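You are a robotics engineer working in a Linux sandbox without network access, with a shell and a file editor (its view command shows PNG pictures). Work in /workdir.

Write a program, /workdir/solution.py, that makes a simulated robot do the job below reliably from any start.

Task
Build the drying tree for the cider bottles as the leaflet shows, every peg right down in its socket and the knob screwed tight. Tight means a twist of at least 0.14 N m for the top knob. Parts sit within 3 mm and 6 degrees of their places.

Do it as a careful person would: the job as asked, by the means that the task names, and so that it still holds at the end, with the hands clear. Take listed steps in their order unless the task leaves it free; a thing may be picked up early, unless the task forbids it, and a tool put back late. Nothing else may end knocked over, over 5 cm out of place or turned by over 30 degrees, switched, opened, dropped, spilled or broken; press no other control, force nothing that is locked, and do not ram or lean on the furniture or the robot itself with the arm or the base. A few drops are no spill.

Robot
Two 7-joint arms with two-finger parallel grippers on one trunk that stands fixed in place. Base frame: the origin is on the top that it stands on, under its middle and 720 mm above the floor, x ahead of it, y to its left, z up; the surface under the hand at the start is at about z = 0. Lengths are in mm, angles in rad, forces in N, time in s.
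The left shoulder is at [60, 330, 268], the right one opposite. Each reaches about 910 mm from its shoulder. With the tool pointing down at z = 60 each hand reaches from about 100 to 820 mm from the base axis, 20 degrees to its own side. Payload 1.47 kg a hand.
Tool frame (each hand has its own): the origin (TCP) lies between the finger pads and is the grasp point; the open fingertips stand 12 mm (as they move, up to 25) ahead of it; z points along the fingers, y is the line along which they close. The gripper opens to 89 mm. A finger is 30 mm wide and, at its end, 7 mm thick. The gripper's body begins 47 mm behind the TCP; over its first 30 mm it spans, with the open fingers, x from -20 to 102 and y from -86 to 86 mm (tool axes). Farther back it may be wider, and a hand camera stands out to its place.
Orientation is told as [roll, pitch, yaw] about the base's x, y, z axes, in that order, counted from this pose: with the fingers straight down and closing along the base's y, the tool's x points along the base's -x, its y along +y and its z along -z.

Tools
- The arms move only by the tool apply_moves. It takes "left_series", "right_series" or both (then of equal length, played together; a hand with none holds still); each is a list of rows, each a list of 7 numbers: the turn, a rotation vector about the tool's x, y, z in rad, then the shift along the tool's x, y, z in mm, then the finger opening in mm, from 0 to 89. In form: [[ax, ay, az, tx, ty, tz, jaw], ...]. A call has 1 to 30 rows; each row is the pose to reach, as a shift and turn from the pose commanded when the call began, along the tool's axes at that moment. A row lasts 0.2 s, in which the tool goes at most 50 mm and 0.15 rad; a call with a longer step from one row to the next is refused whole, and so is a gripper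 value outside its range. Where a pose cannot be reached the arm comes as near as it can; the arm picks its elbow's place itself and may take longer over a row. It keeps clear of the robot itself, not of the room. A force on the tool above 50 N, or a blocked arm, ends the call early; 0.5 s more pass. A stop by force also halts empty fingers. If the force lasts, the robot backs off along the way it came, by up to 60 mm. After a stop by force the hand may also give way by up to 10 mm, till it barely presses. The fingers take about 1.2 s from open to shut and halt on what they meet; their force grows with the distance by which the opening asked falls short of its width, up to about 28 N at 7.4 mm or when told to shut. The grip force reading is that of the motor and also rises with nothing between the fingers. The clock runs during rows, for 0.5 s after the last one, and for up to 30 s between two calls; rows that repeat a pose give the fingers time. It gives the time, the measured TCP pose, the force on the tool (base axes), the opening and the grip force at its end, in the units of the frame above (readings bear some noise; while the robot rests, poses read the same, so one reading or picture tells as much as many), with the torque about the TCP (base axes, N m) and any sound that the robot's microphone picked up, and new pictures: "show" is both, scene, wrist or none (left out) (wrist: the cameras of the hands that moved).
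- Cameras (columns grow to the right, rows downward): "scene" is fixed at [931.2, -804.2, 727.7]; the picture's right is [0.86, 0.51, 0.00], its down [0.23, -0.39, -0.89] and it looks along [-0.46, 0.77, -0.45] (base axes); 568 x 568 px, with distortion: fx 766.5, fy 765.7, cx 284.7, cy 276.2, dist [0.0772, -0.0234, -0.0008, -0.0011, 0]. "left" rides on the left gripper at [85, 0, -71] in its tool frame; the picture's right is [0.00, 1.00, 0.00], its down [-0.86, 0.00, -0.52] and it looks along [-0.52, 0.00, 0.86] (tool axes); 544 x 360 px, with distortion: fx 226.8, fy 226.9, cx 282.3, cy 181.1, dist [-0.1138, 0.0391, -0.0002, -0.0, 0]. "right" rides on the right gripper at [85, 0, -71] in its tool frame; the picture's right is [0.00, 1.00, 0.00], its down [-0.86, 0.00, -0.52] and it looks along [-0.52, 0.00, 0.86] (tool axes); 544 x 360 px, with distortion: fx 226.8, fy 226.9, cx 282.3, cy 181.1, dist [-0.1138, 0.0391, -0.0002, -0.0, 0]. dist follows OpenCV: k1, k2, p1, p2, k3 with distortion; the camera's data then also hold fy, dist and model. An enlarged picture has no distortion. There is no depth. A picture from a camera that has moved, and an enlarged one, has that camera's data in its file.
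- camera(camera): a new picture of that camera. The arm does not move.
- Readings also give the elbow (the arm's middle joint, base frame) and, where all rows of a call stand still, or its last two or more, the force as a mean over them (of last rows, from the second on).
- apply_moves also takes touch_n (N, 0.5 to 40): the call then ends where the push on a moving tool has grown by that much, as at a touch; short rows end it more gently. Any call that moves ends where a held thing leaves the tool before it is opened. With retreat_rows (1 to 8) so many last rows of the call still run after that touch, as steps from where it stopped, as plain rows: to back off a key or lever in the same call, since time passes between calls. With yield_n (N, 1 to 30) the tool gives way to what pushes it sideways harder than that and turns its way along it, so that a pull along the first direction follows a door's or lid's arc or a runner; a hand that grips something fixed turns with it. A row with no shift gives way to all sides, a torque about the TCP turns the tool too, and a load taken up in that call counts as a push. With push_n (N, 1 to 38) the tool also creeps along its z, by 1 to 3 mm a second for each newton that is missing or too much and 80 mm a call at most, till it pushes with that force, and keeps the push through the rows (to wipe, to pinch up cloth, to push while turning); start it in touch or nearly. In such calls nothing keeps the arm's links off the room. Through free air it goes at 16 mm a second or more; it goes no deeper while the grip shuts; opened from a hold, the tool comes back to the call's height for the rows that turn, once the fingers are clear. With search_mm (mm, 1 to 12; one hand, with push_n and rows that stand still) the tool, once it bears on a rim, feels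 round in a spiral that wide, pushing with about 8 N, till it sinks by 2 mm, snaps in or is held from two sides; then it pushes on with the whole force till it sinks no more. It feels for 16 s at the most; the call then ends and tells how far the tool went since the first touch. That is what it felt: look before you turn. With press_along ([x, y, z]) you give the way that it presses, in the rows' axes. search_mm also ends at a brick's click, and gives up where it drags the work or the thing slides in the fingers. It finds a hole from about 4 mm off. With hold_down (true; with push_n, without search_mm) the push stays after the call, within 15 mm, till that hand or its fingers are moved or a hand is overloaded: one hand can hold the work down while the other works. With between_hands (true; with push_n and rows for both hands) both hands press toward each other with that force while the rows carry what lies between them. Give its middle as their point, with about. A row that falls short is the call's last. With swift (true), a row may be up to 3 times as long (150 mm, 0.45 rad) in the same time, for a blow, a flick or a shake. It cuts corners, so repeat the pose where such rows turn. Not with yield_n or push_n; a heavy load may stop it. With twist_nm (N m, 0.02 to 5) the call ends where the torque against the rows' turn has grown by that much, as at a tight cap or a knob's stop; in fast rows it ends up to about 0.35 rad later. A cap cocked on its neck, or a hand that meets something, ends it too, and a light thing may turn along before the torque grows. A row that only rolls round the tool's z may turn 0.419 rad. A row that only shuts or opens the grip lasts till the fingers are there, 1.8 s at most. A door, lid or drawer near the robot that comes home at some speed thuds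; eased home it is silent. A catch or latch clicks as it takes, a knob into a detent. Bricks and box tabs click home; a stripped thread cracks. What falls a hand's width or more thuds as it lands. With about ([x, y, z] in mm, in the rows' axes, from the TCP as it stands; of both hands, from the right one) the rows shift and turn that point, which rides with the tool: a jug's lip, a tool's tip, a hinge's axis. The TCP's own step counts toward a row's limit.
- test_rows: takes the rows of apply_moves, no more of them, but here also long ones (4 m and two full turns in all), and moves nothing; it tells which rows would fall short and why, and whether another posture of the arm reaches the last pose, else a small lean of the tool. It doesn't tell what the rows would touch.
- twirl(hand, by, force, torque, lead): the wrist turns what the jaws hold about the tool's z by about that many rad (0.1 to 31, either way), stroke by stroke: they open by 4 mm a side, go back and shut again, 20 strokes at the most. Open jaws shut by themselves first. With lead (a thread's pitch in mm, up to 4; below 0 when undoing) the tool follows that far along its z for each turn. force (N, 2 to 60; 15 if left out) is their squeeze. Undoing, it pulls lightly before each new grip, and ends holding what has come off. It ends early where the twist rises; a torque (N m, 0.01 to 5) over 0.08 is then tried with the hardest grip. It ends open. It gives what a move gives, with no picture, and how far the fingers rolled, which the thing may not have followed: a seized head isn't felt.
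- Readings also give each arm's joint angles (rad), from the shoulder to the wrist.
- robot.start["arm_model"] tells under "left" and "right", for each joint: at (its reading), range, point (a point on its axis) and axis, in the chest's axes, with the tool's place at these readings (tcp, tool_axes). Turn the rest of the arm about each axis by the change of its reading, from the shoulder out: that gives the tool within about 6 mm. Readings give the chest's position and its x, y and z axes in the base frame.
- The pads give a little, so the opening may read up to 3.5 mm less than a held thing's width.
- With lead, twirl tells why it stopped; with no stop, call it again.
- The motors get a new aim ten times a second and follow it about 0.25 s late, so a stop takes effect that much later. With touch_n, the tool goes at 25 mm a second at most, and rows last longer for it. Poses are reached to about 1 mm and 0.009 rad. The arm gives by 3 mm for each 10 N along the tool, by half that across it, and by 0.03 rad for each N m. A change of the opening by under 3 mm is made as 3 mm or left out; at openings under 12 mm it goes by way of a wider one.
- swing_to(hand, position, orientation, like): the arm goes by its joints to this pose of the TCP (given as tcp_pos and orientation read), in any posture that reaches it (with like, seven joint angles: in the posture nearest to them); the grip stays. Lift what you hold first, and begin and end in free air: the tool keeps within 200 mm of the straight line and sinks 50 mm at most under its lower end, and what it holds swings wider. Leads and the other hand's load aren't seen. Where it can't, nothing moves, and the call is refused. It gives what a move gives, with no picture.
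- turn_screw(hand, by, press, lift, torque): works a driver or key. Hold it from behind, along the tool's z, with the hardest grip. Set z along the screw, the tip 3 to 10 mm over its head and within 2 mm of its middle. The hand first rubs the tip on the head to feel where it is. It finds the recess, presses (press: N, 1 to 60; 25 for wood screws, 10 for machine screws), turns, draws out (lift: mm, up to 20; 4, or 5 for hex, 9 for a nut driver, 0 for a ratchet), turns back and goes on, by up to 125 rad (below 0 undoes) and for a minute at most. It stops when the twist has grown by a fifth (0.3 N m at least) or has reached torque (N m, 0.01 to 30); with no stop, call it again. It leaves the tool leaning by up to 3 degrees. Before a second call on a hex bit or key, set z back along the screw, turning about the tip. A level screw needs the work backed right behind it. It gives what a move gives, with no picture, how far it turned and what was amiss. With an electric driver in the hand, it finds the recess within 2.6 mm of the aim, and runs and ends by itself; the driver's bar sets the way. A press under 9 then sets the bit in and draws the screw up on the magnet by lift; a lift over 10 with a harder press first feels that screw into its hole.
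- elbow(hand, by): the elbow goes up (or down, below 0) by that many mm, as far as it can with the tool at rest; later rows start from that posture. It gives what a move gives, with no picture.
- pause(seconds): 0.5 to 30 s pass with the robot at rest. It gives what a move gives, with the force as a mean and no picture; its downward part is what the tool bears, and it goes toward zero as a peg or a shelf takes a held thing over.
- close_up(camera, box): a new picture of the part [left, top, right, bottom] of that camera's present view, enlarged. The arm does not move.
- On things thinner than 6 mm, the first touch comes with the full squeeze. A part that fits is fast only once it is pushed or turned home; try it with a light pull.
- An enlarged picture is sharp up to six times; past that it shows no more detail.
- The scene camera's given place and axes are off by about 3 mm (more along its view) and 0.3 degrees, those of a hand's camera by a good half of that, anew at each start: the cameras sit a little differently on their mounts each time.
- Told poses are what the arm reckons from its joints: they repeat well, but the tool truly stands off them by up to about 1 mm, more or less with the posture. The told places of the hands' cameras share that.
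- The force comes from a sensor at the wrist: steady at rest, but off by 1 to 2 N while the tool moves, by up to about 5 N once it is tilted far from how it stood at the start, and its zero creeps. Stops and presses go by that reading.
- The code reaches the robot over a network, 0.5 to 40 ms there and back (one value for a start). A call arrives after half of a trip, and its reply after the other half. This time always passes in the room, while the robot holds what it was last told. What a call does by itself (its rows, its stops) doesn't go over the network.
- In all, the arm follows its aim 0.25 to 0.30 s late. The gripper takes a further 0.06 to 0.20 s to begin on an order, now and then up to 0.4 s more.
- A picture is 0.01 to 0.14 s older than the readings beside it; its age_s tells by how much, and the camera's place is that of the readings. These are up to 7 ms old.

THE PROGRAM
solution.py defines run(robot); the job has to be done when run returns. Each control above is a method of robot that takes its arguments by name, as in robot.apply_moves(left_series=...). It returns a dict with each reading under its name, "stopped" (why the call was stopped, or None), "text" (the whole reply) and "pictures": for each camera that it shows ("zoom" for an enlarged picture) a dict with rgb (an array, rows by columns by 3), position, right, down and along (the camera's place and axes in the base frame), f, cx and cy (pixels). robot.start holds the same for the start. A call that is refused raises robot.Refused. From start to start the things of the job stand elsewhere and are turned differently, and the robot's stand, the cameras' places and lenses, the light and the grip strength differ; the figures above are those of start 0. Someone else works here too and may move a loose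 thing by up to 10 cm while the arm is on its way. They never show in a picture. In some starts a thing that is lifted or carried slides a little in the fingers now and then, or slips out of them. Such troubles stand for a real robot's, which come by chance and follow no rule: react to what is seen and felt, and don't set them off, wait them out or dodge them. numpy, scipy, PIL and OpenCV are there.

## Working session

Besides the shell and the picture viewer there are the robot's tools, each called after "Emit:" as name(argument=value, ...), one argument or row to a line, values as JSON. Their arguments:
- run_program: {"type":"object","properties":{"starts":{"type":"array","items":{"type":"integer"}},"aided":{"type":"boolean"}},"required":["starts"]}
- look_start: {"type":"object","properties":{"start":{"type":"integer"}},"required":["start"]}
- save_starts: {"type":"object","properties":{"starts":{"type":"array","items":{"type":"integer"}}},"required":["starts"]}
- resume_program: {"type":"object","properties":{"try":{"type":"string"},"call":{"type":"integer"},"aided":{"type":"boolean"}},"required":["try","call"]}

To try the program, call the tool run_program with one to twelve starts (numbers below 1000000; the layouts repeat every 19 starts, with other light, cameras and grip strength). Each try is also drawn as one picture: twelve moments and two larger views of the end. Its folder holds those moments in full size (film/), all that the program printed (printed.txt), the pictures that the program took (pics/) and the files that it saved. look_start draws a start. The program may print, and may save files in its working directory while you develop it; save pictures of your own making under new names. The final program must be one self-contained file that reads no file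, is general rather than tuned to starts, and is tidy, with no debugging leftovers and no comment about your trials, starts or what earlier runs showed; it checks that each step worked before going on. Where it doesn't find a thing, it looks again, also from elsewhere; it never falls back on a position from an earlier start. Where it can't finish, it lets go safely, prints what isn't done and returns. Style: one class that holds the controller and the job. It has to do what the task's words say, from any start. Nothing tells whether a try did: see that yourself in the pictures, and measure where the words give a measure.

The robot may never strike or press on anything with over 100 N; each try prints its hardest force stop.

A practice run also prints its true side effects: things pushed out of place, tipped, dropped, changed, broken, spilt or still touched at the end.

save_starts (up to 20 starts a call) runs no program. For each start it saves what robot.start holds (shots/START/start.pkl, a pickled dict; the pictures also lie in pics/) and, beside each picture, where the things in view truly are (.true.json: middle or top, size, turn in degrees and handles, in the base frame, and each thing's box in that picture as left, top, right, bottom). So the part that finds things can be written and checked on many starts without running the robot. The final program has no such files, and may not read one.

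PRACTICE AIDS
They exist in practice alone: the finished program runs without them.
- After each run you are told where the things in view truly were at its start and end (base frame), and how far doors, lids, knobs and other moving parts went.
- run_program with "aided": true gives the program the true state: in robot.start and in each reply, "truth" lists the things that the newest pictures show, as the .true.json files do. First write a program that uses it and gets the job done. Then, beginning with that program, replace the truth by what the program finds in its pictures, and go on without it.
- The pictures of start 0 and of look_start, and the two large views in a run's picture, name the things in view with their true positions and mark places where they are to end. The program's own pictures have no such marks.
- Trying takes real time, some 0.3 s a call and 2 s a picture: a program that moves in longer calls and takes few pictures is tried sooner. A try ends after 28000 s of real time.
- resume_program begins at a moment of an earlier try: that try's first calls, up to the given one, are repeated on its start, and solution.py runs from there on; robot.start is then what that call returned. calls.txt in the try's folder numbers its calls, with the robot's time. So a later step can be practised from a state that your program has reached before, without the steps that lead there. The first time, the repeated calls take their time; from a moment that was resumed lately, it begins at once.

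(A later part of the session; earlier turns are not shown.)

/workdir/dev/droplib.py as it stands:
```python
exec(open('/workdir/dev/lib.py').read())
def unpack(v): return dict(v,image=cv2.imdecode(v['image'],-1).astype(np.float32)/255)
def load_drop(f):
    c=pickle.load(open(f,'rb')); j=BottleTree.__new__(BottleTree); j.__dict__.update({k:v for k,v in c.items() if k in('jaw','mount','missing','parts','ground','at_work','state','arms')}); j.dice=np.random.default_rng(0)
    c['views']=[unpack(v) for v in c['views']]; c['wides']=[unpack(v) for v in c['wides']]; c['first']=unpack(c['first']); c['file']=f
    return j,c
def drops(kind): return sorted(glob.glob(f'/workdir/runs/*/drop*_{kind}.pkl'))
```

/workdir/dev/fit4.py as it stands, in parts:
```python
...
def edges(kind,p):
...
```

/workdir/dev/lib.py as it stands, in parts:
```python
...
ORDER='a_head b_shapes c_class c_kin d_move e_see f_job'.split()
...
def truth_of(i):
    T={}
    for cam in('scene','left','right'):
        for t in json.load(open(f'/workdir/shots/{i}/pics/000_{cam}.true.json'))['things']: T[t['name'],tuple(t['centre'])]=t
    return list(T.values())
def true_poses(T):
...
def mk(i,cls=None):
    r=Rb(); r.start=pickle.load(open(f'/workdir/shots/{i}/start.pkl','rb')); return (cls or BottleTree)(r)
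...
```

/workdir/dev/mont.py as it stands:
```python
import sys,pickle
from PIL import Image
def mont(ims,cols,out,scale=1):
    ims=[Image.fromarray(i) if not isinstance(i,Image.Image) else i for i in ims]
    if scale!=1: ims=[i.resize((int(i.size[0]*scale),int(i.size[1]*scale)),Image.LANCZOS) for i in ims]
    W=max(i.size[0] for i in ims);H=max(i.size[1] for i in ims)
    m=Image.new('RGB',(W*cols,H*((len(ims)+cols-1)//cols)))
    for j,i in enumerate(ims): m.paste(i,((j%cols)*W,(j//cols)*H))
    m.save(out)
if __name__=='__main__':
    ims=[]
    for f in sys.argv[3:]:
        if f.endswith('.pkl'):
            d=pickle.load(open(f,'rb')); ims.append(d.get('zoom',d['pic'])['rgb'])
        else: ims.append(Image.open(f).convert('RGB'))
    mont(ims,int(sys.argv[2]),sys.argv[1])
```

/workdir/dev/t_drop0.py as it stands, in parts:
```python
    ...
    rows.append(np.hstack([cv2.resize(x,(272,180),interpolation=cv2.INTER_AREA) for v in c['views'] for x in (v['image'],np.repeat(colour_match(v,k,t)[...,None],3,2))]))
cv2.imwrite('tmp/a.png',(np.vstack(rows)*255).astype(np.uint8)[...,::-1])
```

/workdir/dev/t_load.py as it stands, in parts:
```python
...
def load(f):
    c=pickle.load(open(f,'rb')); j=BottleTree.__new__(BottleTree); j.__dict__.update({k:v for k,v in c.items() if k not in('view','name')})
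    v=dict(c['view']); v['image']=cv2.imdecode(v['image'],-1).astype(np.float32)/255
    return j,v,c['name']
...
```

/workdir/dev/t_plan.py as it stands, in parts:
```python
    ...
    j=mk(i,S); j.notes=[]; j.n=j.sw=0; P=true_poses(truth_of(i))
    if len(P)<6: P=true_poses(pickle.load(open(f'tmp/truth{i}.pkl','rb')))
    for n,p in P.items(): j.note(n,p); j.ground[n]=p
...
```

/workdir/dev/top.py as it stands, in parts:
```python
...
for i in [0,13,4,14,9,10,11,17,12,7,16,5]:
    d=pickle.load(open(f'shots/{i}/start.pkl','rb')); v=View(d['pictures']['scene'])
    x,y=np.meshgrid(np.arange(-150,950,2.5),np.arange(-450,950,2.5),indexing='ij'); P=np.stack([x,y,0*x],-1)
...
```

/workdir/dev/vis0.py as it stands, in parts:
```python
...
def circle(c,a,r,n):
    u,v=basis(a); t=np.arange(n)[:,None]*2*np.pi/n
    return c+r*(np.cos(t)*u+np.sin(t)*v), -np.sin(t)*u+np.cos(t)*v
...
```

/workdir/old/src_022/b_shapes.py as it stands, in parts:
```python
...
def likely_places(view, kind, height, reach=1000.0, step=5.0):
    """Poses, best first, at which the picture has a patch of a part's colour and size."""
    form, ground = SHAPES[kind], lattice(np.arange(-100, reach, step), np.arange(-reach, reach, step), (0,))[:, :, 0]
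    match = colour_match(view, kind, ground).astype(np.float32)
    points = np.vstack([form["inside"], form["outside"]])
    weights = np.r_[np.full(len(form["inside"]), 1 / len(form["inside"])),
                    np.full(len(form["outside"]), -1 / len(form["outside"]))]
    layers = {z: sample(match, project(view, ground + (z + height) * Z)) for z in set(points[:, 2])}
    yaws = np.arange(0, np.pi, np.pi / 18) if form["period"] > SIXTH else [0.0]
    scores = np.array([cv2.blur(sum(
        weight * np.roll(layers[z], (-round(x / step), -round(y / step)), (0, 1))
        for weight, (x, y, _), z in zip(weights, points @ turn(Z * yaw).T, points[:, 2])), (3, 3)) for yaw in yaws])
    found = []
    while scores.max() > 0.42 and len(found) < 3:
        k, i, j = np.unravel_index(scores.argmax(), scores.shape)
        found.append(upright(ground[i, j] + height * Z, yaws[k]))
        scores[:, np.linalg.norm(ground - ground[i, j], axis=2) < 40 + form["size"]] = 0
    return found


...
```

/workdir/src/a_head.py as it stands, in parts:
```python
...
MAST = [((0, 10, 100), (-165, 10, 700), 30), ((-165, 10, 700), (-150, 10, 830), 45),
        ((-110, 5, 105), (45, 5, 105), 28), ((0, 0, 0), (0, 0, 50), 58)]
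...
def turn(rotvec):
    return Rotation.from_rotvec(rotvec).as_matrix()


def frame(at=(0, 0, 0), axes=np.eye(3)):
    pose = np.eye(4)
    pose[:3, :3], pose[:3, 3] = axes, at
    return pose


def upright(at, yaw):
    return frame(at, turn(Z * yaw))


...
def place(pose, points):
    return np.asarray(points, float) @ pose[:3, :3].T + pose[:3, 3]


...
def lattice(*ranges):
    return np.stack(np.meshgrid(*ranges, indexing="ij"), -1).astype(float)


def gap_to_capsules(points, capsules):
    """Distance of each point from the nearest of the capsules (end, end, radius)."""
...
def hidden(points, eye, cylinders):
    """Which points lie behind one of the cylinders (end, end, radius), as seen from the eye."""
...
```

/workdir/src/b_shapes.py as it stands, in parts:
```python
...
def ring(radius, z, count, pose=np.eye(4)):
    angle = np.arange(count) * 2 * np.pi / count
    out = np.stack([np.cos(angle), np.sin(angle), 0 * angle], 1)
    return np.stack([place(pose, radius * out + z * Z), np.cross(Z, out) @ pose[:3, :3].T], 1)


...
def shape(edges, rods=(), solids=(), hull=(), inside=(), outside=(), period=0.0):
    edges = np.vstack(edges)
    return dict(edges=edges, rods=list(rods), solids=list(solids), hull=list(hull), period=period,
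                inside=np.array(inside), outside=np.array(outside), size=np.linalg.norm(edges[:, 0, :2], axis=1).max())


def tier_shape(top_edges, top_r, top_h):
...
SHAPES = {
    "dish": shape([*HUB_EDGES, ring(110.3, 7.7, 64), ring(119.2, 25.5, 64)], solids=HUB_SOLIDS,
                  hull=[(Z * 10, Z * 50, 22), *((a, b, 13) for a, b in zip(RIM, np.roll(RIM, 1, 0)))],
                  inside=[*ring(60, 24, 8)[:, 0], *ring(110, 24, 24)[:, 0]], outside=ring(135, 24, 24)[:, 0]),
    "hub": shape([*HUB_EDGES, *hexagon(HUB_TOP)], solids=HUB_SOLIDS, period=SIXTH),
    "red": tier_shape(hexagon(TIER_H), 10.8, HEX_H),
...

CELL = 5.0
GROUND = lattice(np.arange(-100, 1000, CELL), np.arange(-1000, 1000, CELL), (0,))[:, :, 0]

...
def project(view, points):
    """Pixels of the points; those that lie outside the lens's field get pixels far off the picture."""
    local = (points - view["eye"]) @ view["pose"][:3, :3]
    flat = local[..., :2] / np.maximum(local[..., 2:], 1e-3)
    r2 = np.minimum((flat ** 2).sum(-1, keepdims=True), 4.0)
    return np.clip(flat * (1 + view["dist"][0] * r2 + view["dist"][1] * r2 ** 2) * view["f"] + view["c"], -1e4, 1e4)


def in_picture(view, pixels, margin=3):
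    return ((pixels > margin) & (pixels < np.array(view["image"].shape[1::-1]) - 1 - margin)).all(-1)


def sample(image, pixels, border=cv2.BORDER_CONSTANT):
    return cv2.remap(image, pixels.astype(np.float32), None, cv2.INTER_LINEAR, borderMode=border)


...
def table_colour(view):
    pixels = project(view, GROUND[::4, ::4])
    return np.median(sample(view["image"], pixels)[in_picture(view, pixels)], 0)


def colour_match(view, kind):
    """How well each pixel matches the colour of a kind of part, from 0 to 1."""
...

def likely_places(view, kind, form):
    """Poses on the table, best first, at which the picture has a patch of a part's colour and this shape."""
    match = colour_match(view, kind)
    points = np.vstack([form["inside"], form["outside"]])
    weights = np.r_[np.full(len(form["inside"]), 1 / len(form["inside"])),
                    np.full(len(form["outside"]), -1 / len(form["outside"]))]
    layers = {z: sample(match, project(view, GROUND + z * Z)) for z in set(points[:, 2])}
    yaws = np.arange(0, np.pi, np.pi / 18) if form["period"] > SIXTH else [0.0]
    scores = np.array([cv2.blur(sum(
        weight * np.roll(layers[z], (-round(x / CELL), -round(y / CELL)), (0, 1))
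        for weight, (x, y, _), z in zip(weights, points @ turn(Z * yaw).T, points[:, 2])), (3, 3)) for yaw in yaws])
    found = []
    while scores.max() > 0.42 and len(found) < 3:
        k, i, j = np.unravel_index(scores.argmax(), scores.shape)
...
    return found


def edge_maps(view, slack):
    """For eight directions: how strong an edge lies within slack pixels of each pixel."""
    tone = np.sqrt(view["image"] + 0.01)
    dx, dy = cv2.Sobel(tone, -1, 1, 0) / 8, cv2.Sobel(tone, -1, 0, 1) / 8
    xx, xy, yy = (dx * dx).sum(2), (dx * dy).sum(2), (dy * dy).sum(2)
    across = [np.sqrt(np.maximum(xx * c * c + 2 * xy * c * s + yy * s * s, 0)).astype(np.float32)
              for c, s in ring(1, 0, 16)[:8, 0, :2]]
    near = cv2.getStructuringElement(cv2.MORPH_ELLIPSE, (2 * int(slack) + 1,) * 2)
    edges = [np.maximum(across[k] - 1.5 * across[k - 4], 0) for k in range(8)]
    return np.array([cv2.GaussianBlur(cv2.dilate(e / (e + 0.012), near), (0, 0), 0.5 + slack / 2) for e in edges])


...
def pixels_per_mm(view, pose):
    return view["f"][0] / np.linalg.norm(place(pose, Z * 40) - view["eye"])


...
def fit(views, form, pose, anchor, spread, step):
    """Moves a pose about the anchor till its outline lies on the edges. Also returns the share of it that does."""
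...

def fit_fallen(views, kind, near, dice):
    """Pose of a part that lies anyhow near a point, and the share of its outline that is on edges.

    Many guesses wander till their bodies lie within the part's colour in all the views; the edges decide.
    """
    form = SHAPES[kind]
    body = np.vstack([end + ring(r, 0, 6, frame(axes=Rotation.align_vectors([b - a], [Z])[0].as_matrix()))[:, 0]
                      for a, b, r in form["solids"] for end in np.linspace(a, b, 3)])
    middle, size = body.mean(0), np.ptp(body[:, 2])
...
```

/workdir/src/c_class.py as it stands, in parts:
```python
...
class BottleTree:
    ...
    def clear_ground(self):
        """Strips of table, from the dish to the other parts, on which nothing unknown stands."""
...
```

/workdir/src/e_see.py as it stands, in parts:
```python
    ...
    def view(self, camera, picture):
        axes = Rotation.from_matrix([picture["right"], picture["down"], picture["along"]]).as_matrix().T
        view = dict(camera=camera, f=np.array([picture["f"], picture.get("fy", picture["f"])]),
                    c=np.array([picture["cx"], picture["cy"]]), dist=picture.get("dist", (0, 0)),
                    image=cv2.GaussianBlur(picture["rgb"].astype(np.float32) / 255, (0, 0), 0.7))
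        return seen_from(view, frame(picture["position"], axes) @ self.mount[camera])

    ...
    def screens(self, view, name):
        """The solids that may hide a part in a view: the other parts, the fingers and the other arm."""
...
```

```bash
cd /workdir && cat dev/top.py; cat > dev/top2.py <<'E'
exec(open('/workdir/dev/lib.py').read())
ims=[]
for i in range(19):
    j=mk(i); v=j.view('scene',j.robot.start['pictures']['scene'])
    G=lattice(np.arange(1000,-200,-3.),np.arange(800,-600,-3.),(0,))[:,:,0]
    im=(sample(v['image'],project(v,G))*255).astype(np.uint8)
    P=true_poses(truth_of(i))
    if len(P)<6: P=true_poses(pickle.load(open(f'tmp/truth{i}.pkl','rb')))
    j.ground=P; g=gap_to_capsules(G,j.clear_ground()); im[abs(g)<2.5]=(255,255,0)
    for y in(330,-330): cv2.circle(im,(int((800-y)/3),int((1000-60)/3)),15,(255,0,255),2)
    cv2.putText(im,str(i),(5,25),0,0.9,(255,255,255),2); ims.append(im)
mont(ims[:12],4,'tmp/a.png')
E
OMP_NUM_THREADS=1 python dev/top2.py
```

```text
import sys; sys.path.insert(0,'dev')
from vis0 import *
from mont import mont
ims=[]
for i in [0,13,4,14,9,10,11,17,12,7,16,5]:
    d=pickle.load(open(f'shots/{i}/start.pkl','rb')); v=View(d['pictures']['scene'])
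    x,y=np.meshgrid(np.arange(-150,950,2.5),np.arange(-450,950,2.5),indexing='ij'); P=np.stack([x,y,0*x],-1)
    u=v.proj(P).astype(np.float32); im=cv2.remap(v.rgb,u[...,0],u[...,1],cv2.INTER_LINEAR)
    for k in range(0,1000,200): cv2.line(im,(0,int((k+150)/2.5)),(560,int((k+150)/2.5)),(255,255,0),1)
    for k in range(-400,1000,200): cv2.line(im,(int((k+450)/2.5),0),(int((k+450)/2.5),440),(255,255,0),1)
    cv2.putText(im,str(i),(5,20),0,.7,(255,0,0),2); ims.append(im)
mont(ims,4,'tmp/b.png',0.85)
```

View /workdir/tmp/a.png

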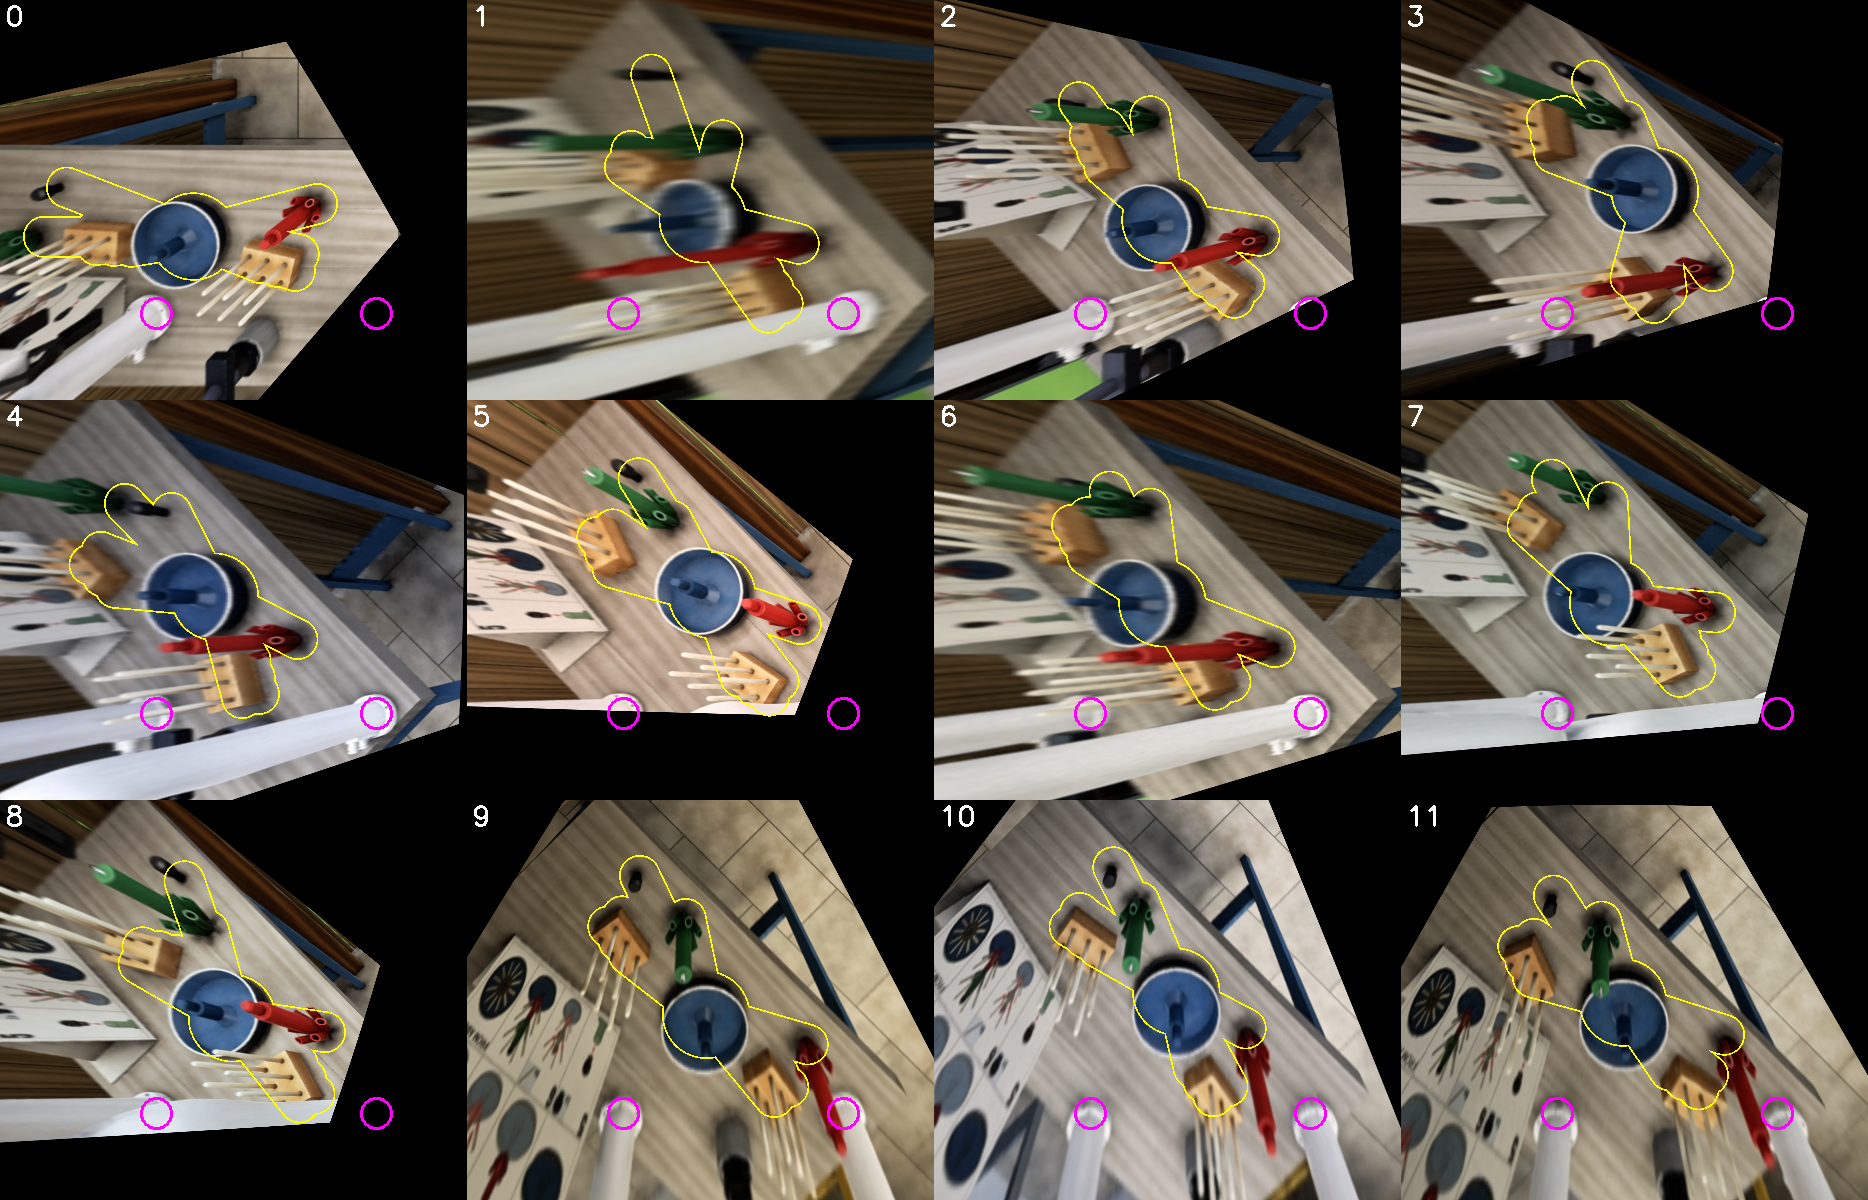

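```bash
cd /workdir
python - <<'E'
p='src/b_shapes.py'; s=open(p).read()
a=s.index('def fit_fallen')
s=s[:a]+'''def colour_guesses(views, kind, near, dice):
    """Poses near a point that have wandered till the part's body lies within its colour in all the views."""
    body = SHAPES[kind]["body"]
    middle, size = body.mean(0), np.ptp(body[:, 2])

    def softened(view, mm):
        scale = pixels_per_mm(view, frame(near))
        match = cv2.morphologyEx(colour_match(view, kind), cv2.MORPH_CLOSE, np.ones((int(6 * scale) + 1,) * 2))
        return cv2.blur(match, (int(mm * scale) + 1,) * 2)

    def worth(at, axes):
        points = np.einsum("nij,kj->nki", axes, body - middle) + at[:, None]
        inside = sum(sample(match, project(view, points)).mean(1) for view, match in zip(views, matches))
        return inside + 0.03 * np.minimum(points[..., 2].min(1), 0)

    at, axes = near + dice.normal(size=(300, 3)) * 20, turn(dice.normal(size=(300, 3)) * 3)
    for stride, keep in ((0.4, 300), (0.2, 250), (0.1, 200), (0.05, 150), (0.025, 100)):
        matches = [softened(view, stride * size) for view in views]
        best = np.argsort(-worth(at, axes))[:keep]
        at, axes, score = at[best], axes[best], worth(at[best], axes[best])
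        for _ in range(30):
            moves = dice.normal(size=(keep, 6)) * stride * dice.uniform(0.2, 1, (keep, 1))
            new_at, new_axes = at + 0.6 * size * moves[:, :3], turn(2 * moves[:, 3:]) @ axes
            new_score = worth(new_at, new_axes)
            better = new_score > score
            at[better], axes[better], score[better] = new_at[better], new_axes[better], new_score[better]
    return [frame(point - its_axes @ middle, its_axes) for point, its_axes in zip(at, axes)]


def fit_fallen(views, kind, near, dice):
    """Pose of a part that lies anyhow near a point, and the share of its outline that is on edges."""
    form, fits = SHAPES[kind], [(pose, 0.0) for pose in colour_guesses(views, kind, near, dice)]
    for keep in (100, 25, 10, 5, 3, 2):
        fits = sorted((fit(views, form, pose, pose @ frame(form["body"].mean(0)), (4, 4, 4, 0.2, 0.2, 0.2), 3.0)
                       for pose, _ in fits[:keep]), key=lambda found: -found[1])
    return fits[0]
'''
s=s.replace('''    edges = np.vstack(edges)
    return dict(edges=edges, rods=list(rods), solids=list(solids), hull=list(hull), period=period,
''','''    edges = np.vstack(edges)
    body = np.vstack([end + ring(r, 0, 6, frame(axes=Rotation.align_vectors([np.subtract(b, a)], [Z])[0].as_matrix()))[:, 0]
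                      for a, b, r in solids for end in np.linspace(a, b, 3)])
    return dict(edges=edges, rods=list(rods), solids=list(solids), hull=list(hull), period=period, body=body,
''')
s=s.replace('def likely_places(view, kind, form):','def likely_places(view, kind, least):').replace('''a part's colour and this shape."""
    match = colour_match(view, kind)''','''a part's colour and size."""
    form, match = SHAPES[kind], colour_match(view, kind)''').replace('scores.max() > 0.42','scores.max() > least')
s=s.replace("found.append(upright(GROUND[i, j], yaws[k]))","found.append(upright(GROUND[i, j], yaws[k])); SC.append(scores.max())").replace("CELL = 5.0","SC=[]\nCELL = 5.0")
open(p,'w').write(s)
E
cat > dev/t_drop2.py <<'E'
exec(open('/workdir/dev/droplib.py').read())
for k in('knob','red','green'):
  for f in drops(k):
    j,c=load_drop(f); T=c['truth']; out=''
    for v in (c['first'],*c['wides']):
        v['table']=table_colour(v); SC.clear(); L=likely_places(v,k,0.2); u=project(v,np.array(T['centre'],float))
        out+=' | '+('' if in_picture(v,u) else 'OUT ')+' '.join('%.0f(%.2f)'%(np.linalg.norm(p[:2,3]-T['centre'][:2]),s) for p,s in zip(L,SC))
    print(f[14:16],k,T['tilt'],out)
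E
OMP_NUM_THREADS=1 python dev/t_drop2.py
```

```text
02 knob 88  | 256(0.76) 507(0.73) 8(0.70) | 260(0.75) 264(0.73) 12(0.71) | 824(0.90) 511(0.75) 363(0.66)
02 knob 69  | 15(0.69) 356(0.69) 349(0.65) | 1(0.92) 267(0.76) 281(0.74) | 891(0.87) 12(0.71) 429(0.71)
02 knob 71  | 11(0.83) 278(0.75) 217(0.73) | 277(0.77) 9(0.73) 260(0.72) | 686(0.97) 570(0.81) 679(0.79)
02 knob 180  | 15(0.86) 294(0.73) 209(0.71) | 283(0.77) 279(0.76) 4(0.76) | 53(0.75) 722(0.69) 815(0.64)
02 knob 67  | 9(0.96) 207(0.76) 251(0.76) | 4(0.93) 954(0.77) 941(0.76) | 25(0.78) 626(0.72) 715(0.70)
02 knob 180  | 463(0.75) 293(0.72) 237(0.71) | 270(0.77) 270(0.75) 605(0.74) | 584(0.81) 292(0.78) 442(0.76)
02 knob 180  | OUT 443(0.75) 388(0.74) 604(0.67) | 267(0.76) 264(0.75) 515(0.63) | 598(0.68) 953(0.64) 119(0.64)
02 knob 67  | 8(0.95) 297(0.76) 242(0.72) | 6(0.95) 266(0.73) 259(0.68) | 473(0.64) 528(0.56) 609(0.52)
02 knob 180  | 9(0.91) 262(0.76) 153(0.75) | 263(0.77) 265(0.73) 4(0.69) | 605(0.83) 46(0.76) 150(0.72)
02 knob 180  | 24(0.81) 541(0.73) 220(0.71) | 6(0.85) 256(0.75) 273(0.75) | 499(0.80) 1148(0.78) 626(0.77)
02 red 0  | 13(0.87) | 21(0.61) | 21(0.80) 114(0.44) 134(0.33)
02 red 60  | 31(0.94) | 4(0.84) 628(0.28) 606(0.28) | 31(0.46) 95(0.31) 82(0.24)
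02 red 0  | 10(0.86) | 17(0.65) | 6(0.74) 100(0.49) 246(0.45)
02 red 0  | 15(0.77) | 17(0.65) 555(0.32) 630(0.27) | 26(0.82) 151(0.42) 80(0.25)
02 red 117  | 26(0.77) | 20(0.91) 581(0.32) 391(0.21) | 12(0.62)
02 red 0  | 9(0.89) | 9(0.71) | 26(0.81) 120(0.34) 69(0.20)
02 red 0  | 0(0.92) | 0(0.77) 642(0.30) 582(0.29) | 11(0.83) 139(0.44) 83(0.24)
02 red 116  | 32(0.82) | 12(0.87) | 48(0.47) 77(0.45)
02 red 116  | 27(0.84) | 26(0.91) 605(0.28) 655(0.28) | 24(0.45) 122(0.36)
02 green 0  | 6(0.77) | 4(0.61) | 29(0.76) 120(0.39) 181(0.36)
02 green 117  | 24(0.85) | 14(0.84) | 25(0.42) 138(0.32) 116(0.23)
02 green 0  | 17(0.70) | 17(0.62) | 11(0.82) 134(0.30)
02 green 110  | 22(0.77) | 4(0.82) | 26(0.37) 134(0.34) 243(0.32)
02 green 110  | 18(0.76) | 14(0.84) | 38(0.46) 96(0.33) 124(0.22)
02 green 110  | 22(0.78) | 20(0.85) | 23(0.70)
02 green 0  | 21(0.68) | 18(0.48) | 
02 green 0  | 18(0.72) | 16(0.61) | 5(0.76) 139(0.41) 150(0.36)
02 green 110  | 19(0.82) | 5(0.84) | 10(0.45) 126(0.27) 105(0.22)
02 green 0  | 19(0.61) | 18(0.53) | 23(0.70) 168(0.39) 269(0.33)
```

```bash
cd /workdir && python - <<'E'
p='src/b_shapes.py'; s=open(p).read()
s=s.replace("SC=[]\n","")
a=s.index('    found = []\n    while scores'); b=s.index('def edge_maps')
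s=s[:a]+'''    while scores.max() > 0.42:
        k, i, j = np.unravel_index(scores.argmax(), scores.shape)
        yield upright(GROUND[i, j], yaws[k])
        scores[:, np.linalg.norm(GROUND - GROUND[i, j], axis=2) < 40 + form["size"]] = 0


'''+s[b:]
s=s.replace('def likely_places(view, kind, least):','def likely_places(view, kind):')
s=s.replace('''        match = cv2.morphologyEx(colour_match(view, kind), cv2.MORPH_CLOSE, np.ones((int(6 * scale) + 1,) * 2))
''','''        match = cv2.morphologyEx(colour_match(view, kind), cv2.MORPH_CLOSE, np.ones((int(6 * scale) + 1,) * 2))
''')
open(p,'w').write(s)
E
cat > dev/t_drop2.py <<'E'
exec(open('/workdir/dev/droplib.py').read().replace("exec(open('/workdir/dev/lib.py').read())","exec(open('/workdir/dev/lib.py').read().replace(\"exec(compile(''.join(open(f'/workdir/src/{n}.py').read() for n in ORDER)\",\"exec(compile(''.join(open(f'/workdir/src/{n}.py').read() for n in ORDER).replace('yield upright(GROUND[i, j], yaws[k])','yield upright(GROUND[i, j], yaws[k]),scores.max()')\"))"))
cm=colour_match
for close in (0,3,5):
  colour_match=(lambda v,k: cv2.morphologyEx(cm(v,k),cv2.MORPH_CLOSE,np.ones((close,close)))) if close else cm
  for f in drops('knob'):
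    j,c=load_drop(f); T=c['truth']; out=''
    for v,sc in zip(c['wides'],(c['screens'][0],j.screens(c['wides'][1],'knob'))):
        robot=[s for s in sc if s[0][2]>150]+MAST
        v['table']=table_colour(v); L=[(p,s) for p,s in likely_places(v,'knob') if not hidden(place(p,[Z*25]),v['eye'],robot)[0]]; u=project(v,np.array(T['centre'],float))
        out+=' | '+('' if in_picture(v,u) else 'OUT ')+' '.join('%.0f(%.2f)'%(np.linalg.norm(p[:2,3]-T['centre'][:2]),s) for p,s in L[:6])
    print(close,f[23:25],T['tilt'],out)
E
OMP_NUM_THREADS=1 python dev/t_drop2.py
```

```text
0 19 88  | 12(0.71) 514(0.52) 429(0.50) | 824(0.90) 511(0.75) 363(0.66) 117(0.63) 693(0.62) 493(0.59)
0 20 69  | 1(0.92) 371(0.71) 458(0.61) 515(0.57) 744(0.55) 283(0.50) | 891(0.87) 12(0.71) 790(0.67) 687(0.67) 335(0.66) 1056(0.63)
0 21 71  | 9(0.73) 262(0.70) 337(0.53) 168(0.53) 366(0.50) 143(0.47) | 686(0.97) 570(0.81) 679(0.79) 354(0.71) 483(0.66) 467(0.65)
0 22 180  | 4(0.76) 352(0.52) 285(0.46) | 53(0.75) 722(0.69) 815(0.64) 642(0.60) 8(0.57) 352(0.55)
0 23 67  | 4(0.93) 293(0.57) 95(0.44) 607(0.44) | 25(0.78) 720(0.64) 111(0.61) 577(0.61) 357(0.59) 258(0.56)
0 24 180  | 2(0.71) 255(0.46) 149(0.44) | 292(0.78) 442(0.76) 399(0.75) 233(0.72) 545(0.64) 121(0.64)
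0 25 180  | 515(0.63) 751(0.57) 5(0.57) 574(0.52) 117(0.48) | 515(0.63) 664(0.59) 296(0.59) 770(0.59) 289(0.50) 471(0.50)
0 26 67  | 6(0.95) 225(0.52) 65(0.49) | 473(0.64) 528(0.56) 609(0.52) 484(0.52) 410(0.44) 585(0.42)
0 27 180  | 4(0.69) 140(0.62) 317(0.53) 516(0.47) | 605(0.83) 330(0.71) 564(0.67) 344(0.66) 658(0.65) 490(0.57)
0 28 180  | 6(0.85) 106(0.62) 373(0.60) 517(0.56) 120(0.43) | 499(0.80) 1148(0.78) 626(0.77) 17(0.76) 208(0.70) 1239(0.63)
3 19 88  | 9(0.73) 514(0.54) 429(0.51) | 824(0.91) 509(0.75) 684(0.73) 363(0.66) 117(0.64) 746(0.62)
3 20 69  | 1(0.93) 371(0.71) 458(0.62) 515(0.57) 744(0.55) 283(0.50) | 891(0.87) 687(0.72) 12(0.72) 741(0.69) 335(0.66) 1056(0.63)
3 21 71  | 4(0.74) 262(0.70) 337(0.60) 168(0.53) 366(0.50) 442(0.49) | 686(0.98) 565(0.81) 679(0.79) 379(0.75) 483(0.66) 467(0.65)
3 22 180  | 4(0.76) 352(0.53) 285(0.46) | 28(0.77) 722(0.72) 815(0.69) 647(0.60) 89(0.56) 352(0.56)
3 23 67  | 4(0.94) 293(0.59) 607(0.45) 95(0.45) | 14(0.81) 720(0.64) 111(0.61) 353(0.61) 577(0.61) 258(0.57)
3 24 180  | 2(0.72) 255(0.46) 149(0.44) | 292(0.78) 442(0.76) 399(0.75) 233(0.72) 550(0.67) 121(0.66)
3 25 180  | 580(0.65) 515(0.64) 751(0.57) 5(0.57) 117(0.48) | 515(0.63) 669(0.63) 287(0.59) 770(0.59) 330(0.52) 289(0.51)
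3 26 67  | 6(0.95) 225(0.52) 65(0.49) | 478(0.75) 533(0.69) 590(0.55) 424(0.54) 484(0.53) 610(0.53)
3 27 180  | 4(0.69) 140(0.63) 317(0.53) 345(0.47) 516(0.47) | 605(0.83) 337(0.74) 330(0.71) 564(0.68) 658(0.67) 490(0.59)
3 28 180  | 6(0.86) 106(0.62) 373(0.61) 517(0.57) 120(0.44) | 499(0.81) 1148(0.78) 626(0.77) 17(0.76) 208(0.70) 586(0.65)
5 19 88  | 12(0.77) 523(0.54) 429(0.51) | 824(0.91) 679(0.76) 509(0.75) 737(0.74) 4(0.72) 363(0.67)
5 20 69  | 8(0.95) 371(0.71) 458(0.62) 515(0.57) 744(0.53) 282(0.50) | 891(0.86) 694(0.78) 5(0.70) 752(0.68) 339(0.67) 1056(0.63)
5 21 71  | 4(0.74) 262(0.67) 341(0.66) 168(0.55) 451(0.51) 366(0.50) | 686(0.99) 565(0.81) 679(0.80) 385(0.74) 479(0.66) 461(0.64)
5 22 180  | 4(0.84) 355(0.53) 285(0.46) | 722(0.96) 28(0.84) 813(0.65) 662(0.62) 647(0.60) 301(0.58)
5 23 67  | 4(0.95) 293(0.60) 607(0.49) 95(0.45) | 14(0.83) 720(0.65) 107(0.62) 577(0.61) 353(0.60) 267(0.59)
5 24 180  | 3(0.79) 255(0.46) 149(0.44) 630(0.44) | 307(0.78) 399(0.75) 424(0.74) 233(0.72) 530(0.70) 550(0.69)
5 25 180  | 5(0.68) 580(0.66) 515(0.64) 751(0.57) 117(0.47) | 666(0.74) 515(0.64) 287(0.60) 770(0.60) 330(0.52) 289(0.51)
5 26 67  | 6(0.95) 340(0.62) 225(0.52) 65(0.49) | 468(0.80) 613(0.78) 523(0.70) 414(0.56) 580(0.56) 484(0.54)
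5 27 180  | 4(0.78) 140(0.65) 332(0.64) 317(0.53) 516(0.47) | 605(0.83) 346(0.74) 564(0.68) 335(0.68) 658(0.67) 490(0.65)
5 28 180  | 6(0.91) 106(0.62) 373(0.61) 513(0.57) 120(0.44) | 499(0.81) 17(0.78) 1148(0.78) 626(0.77) 959(0.72) 208(0.70)
```

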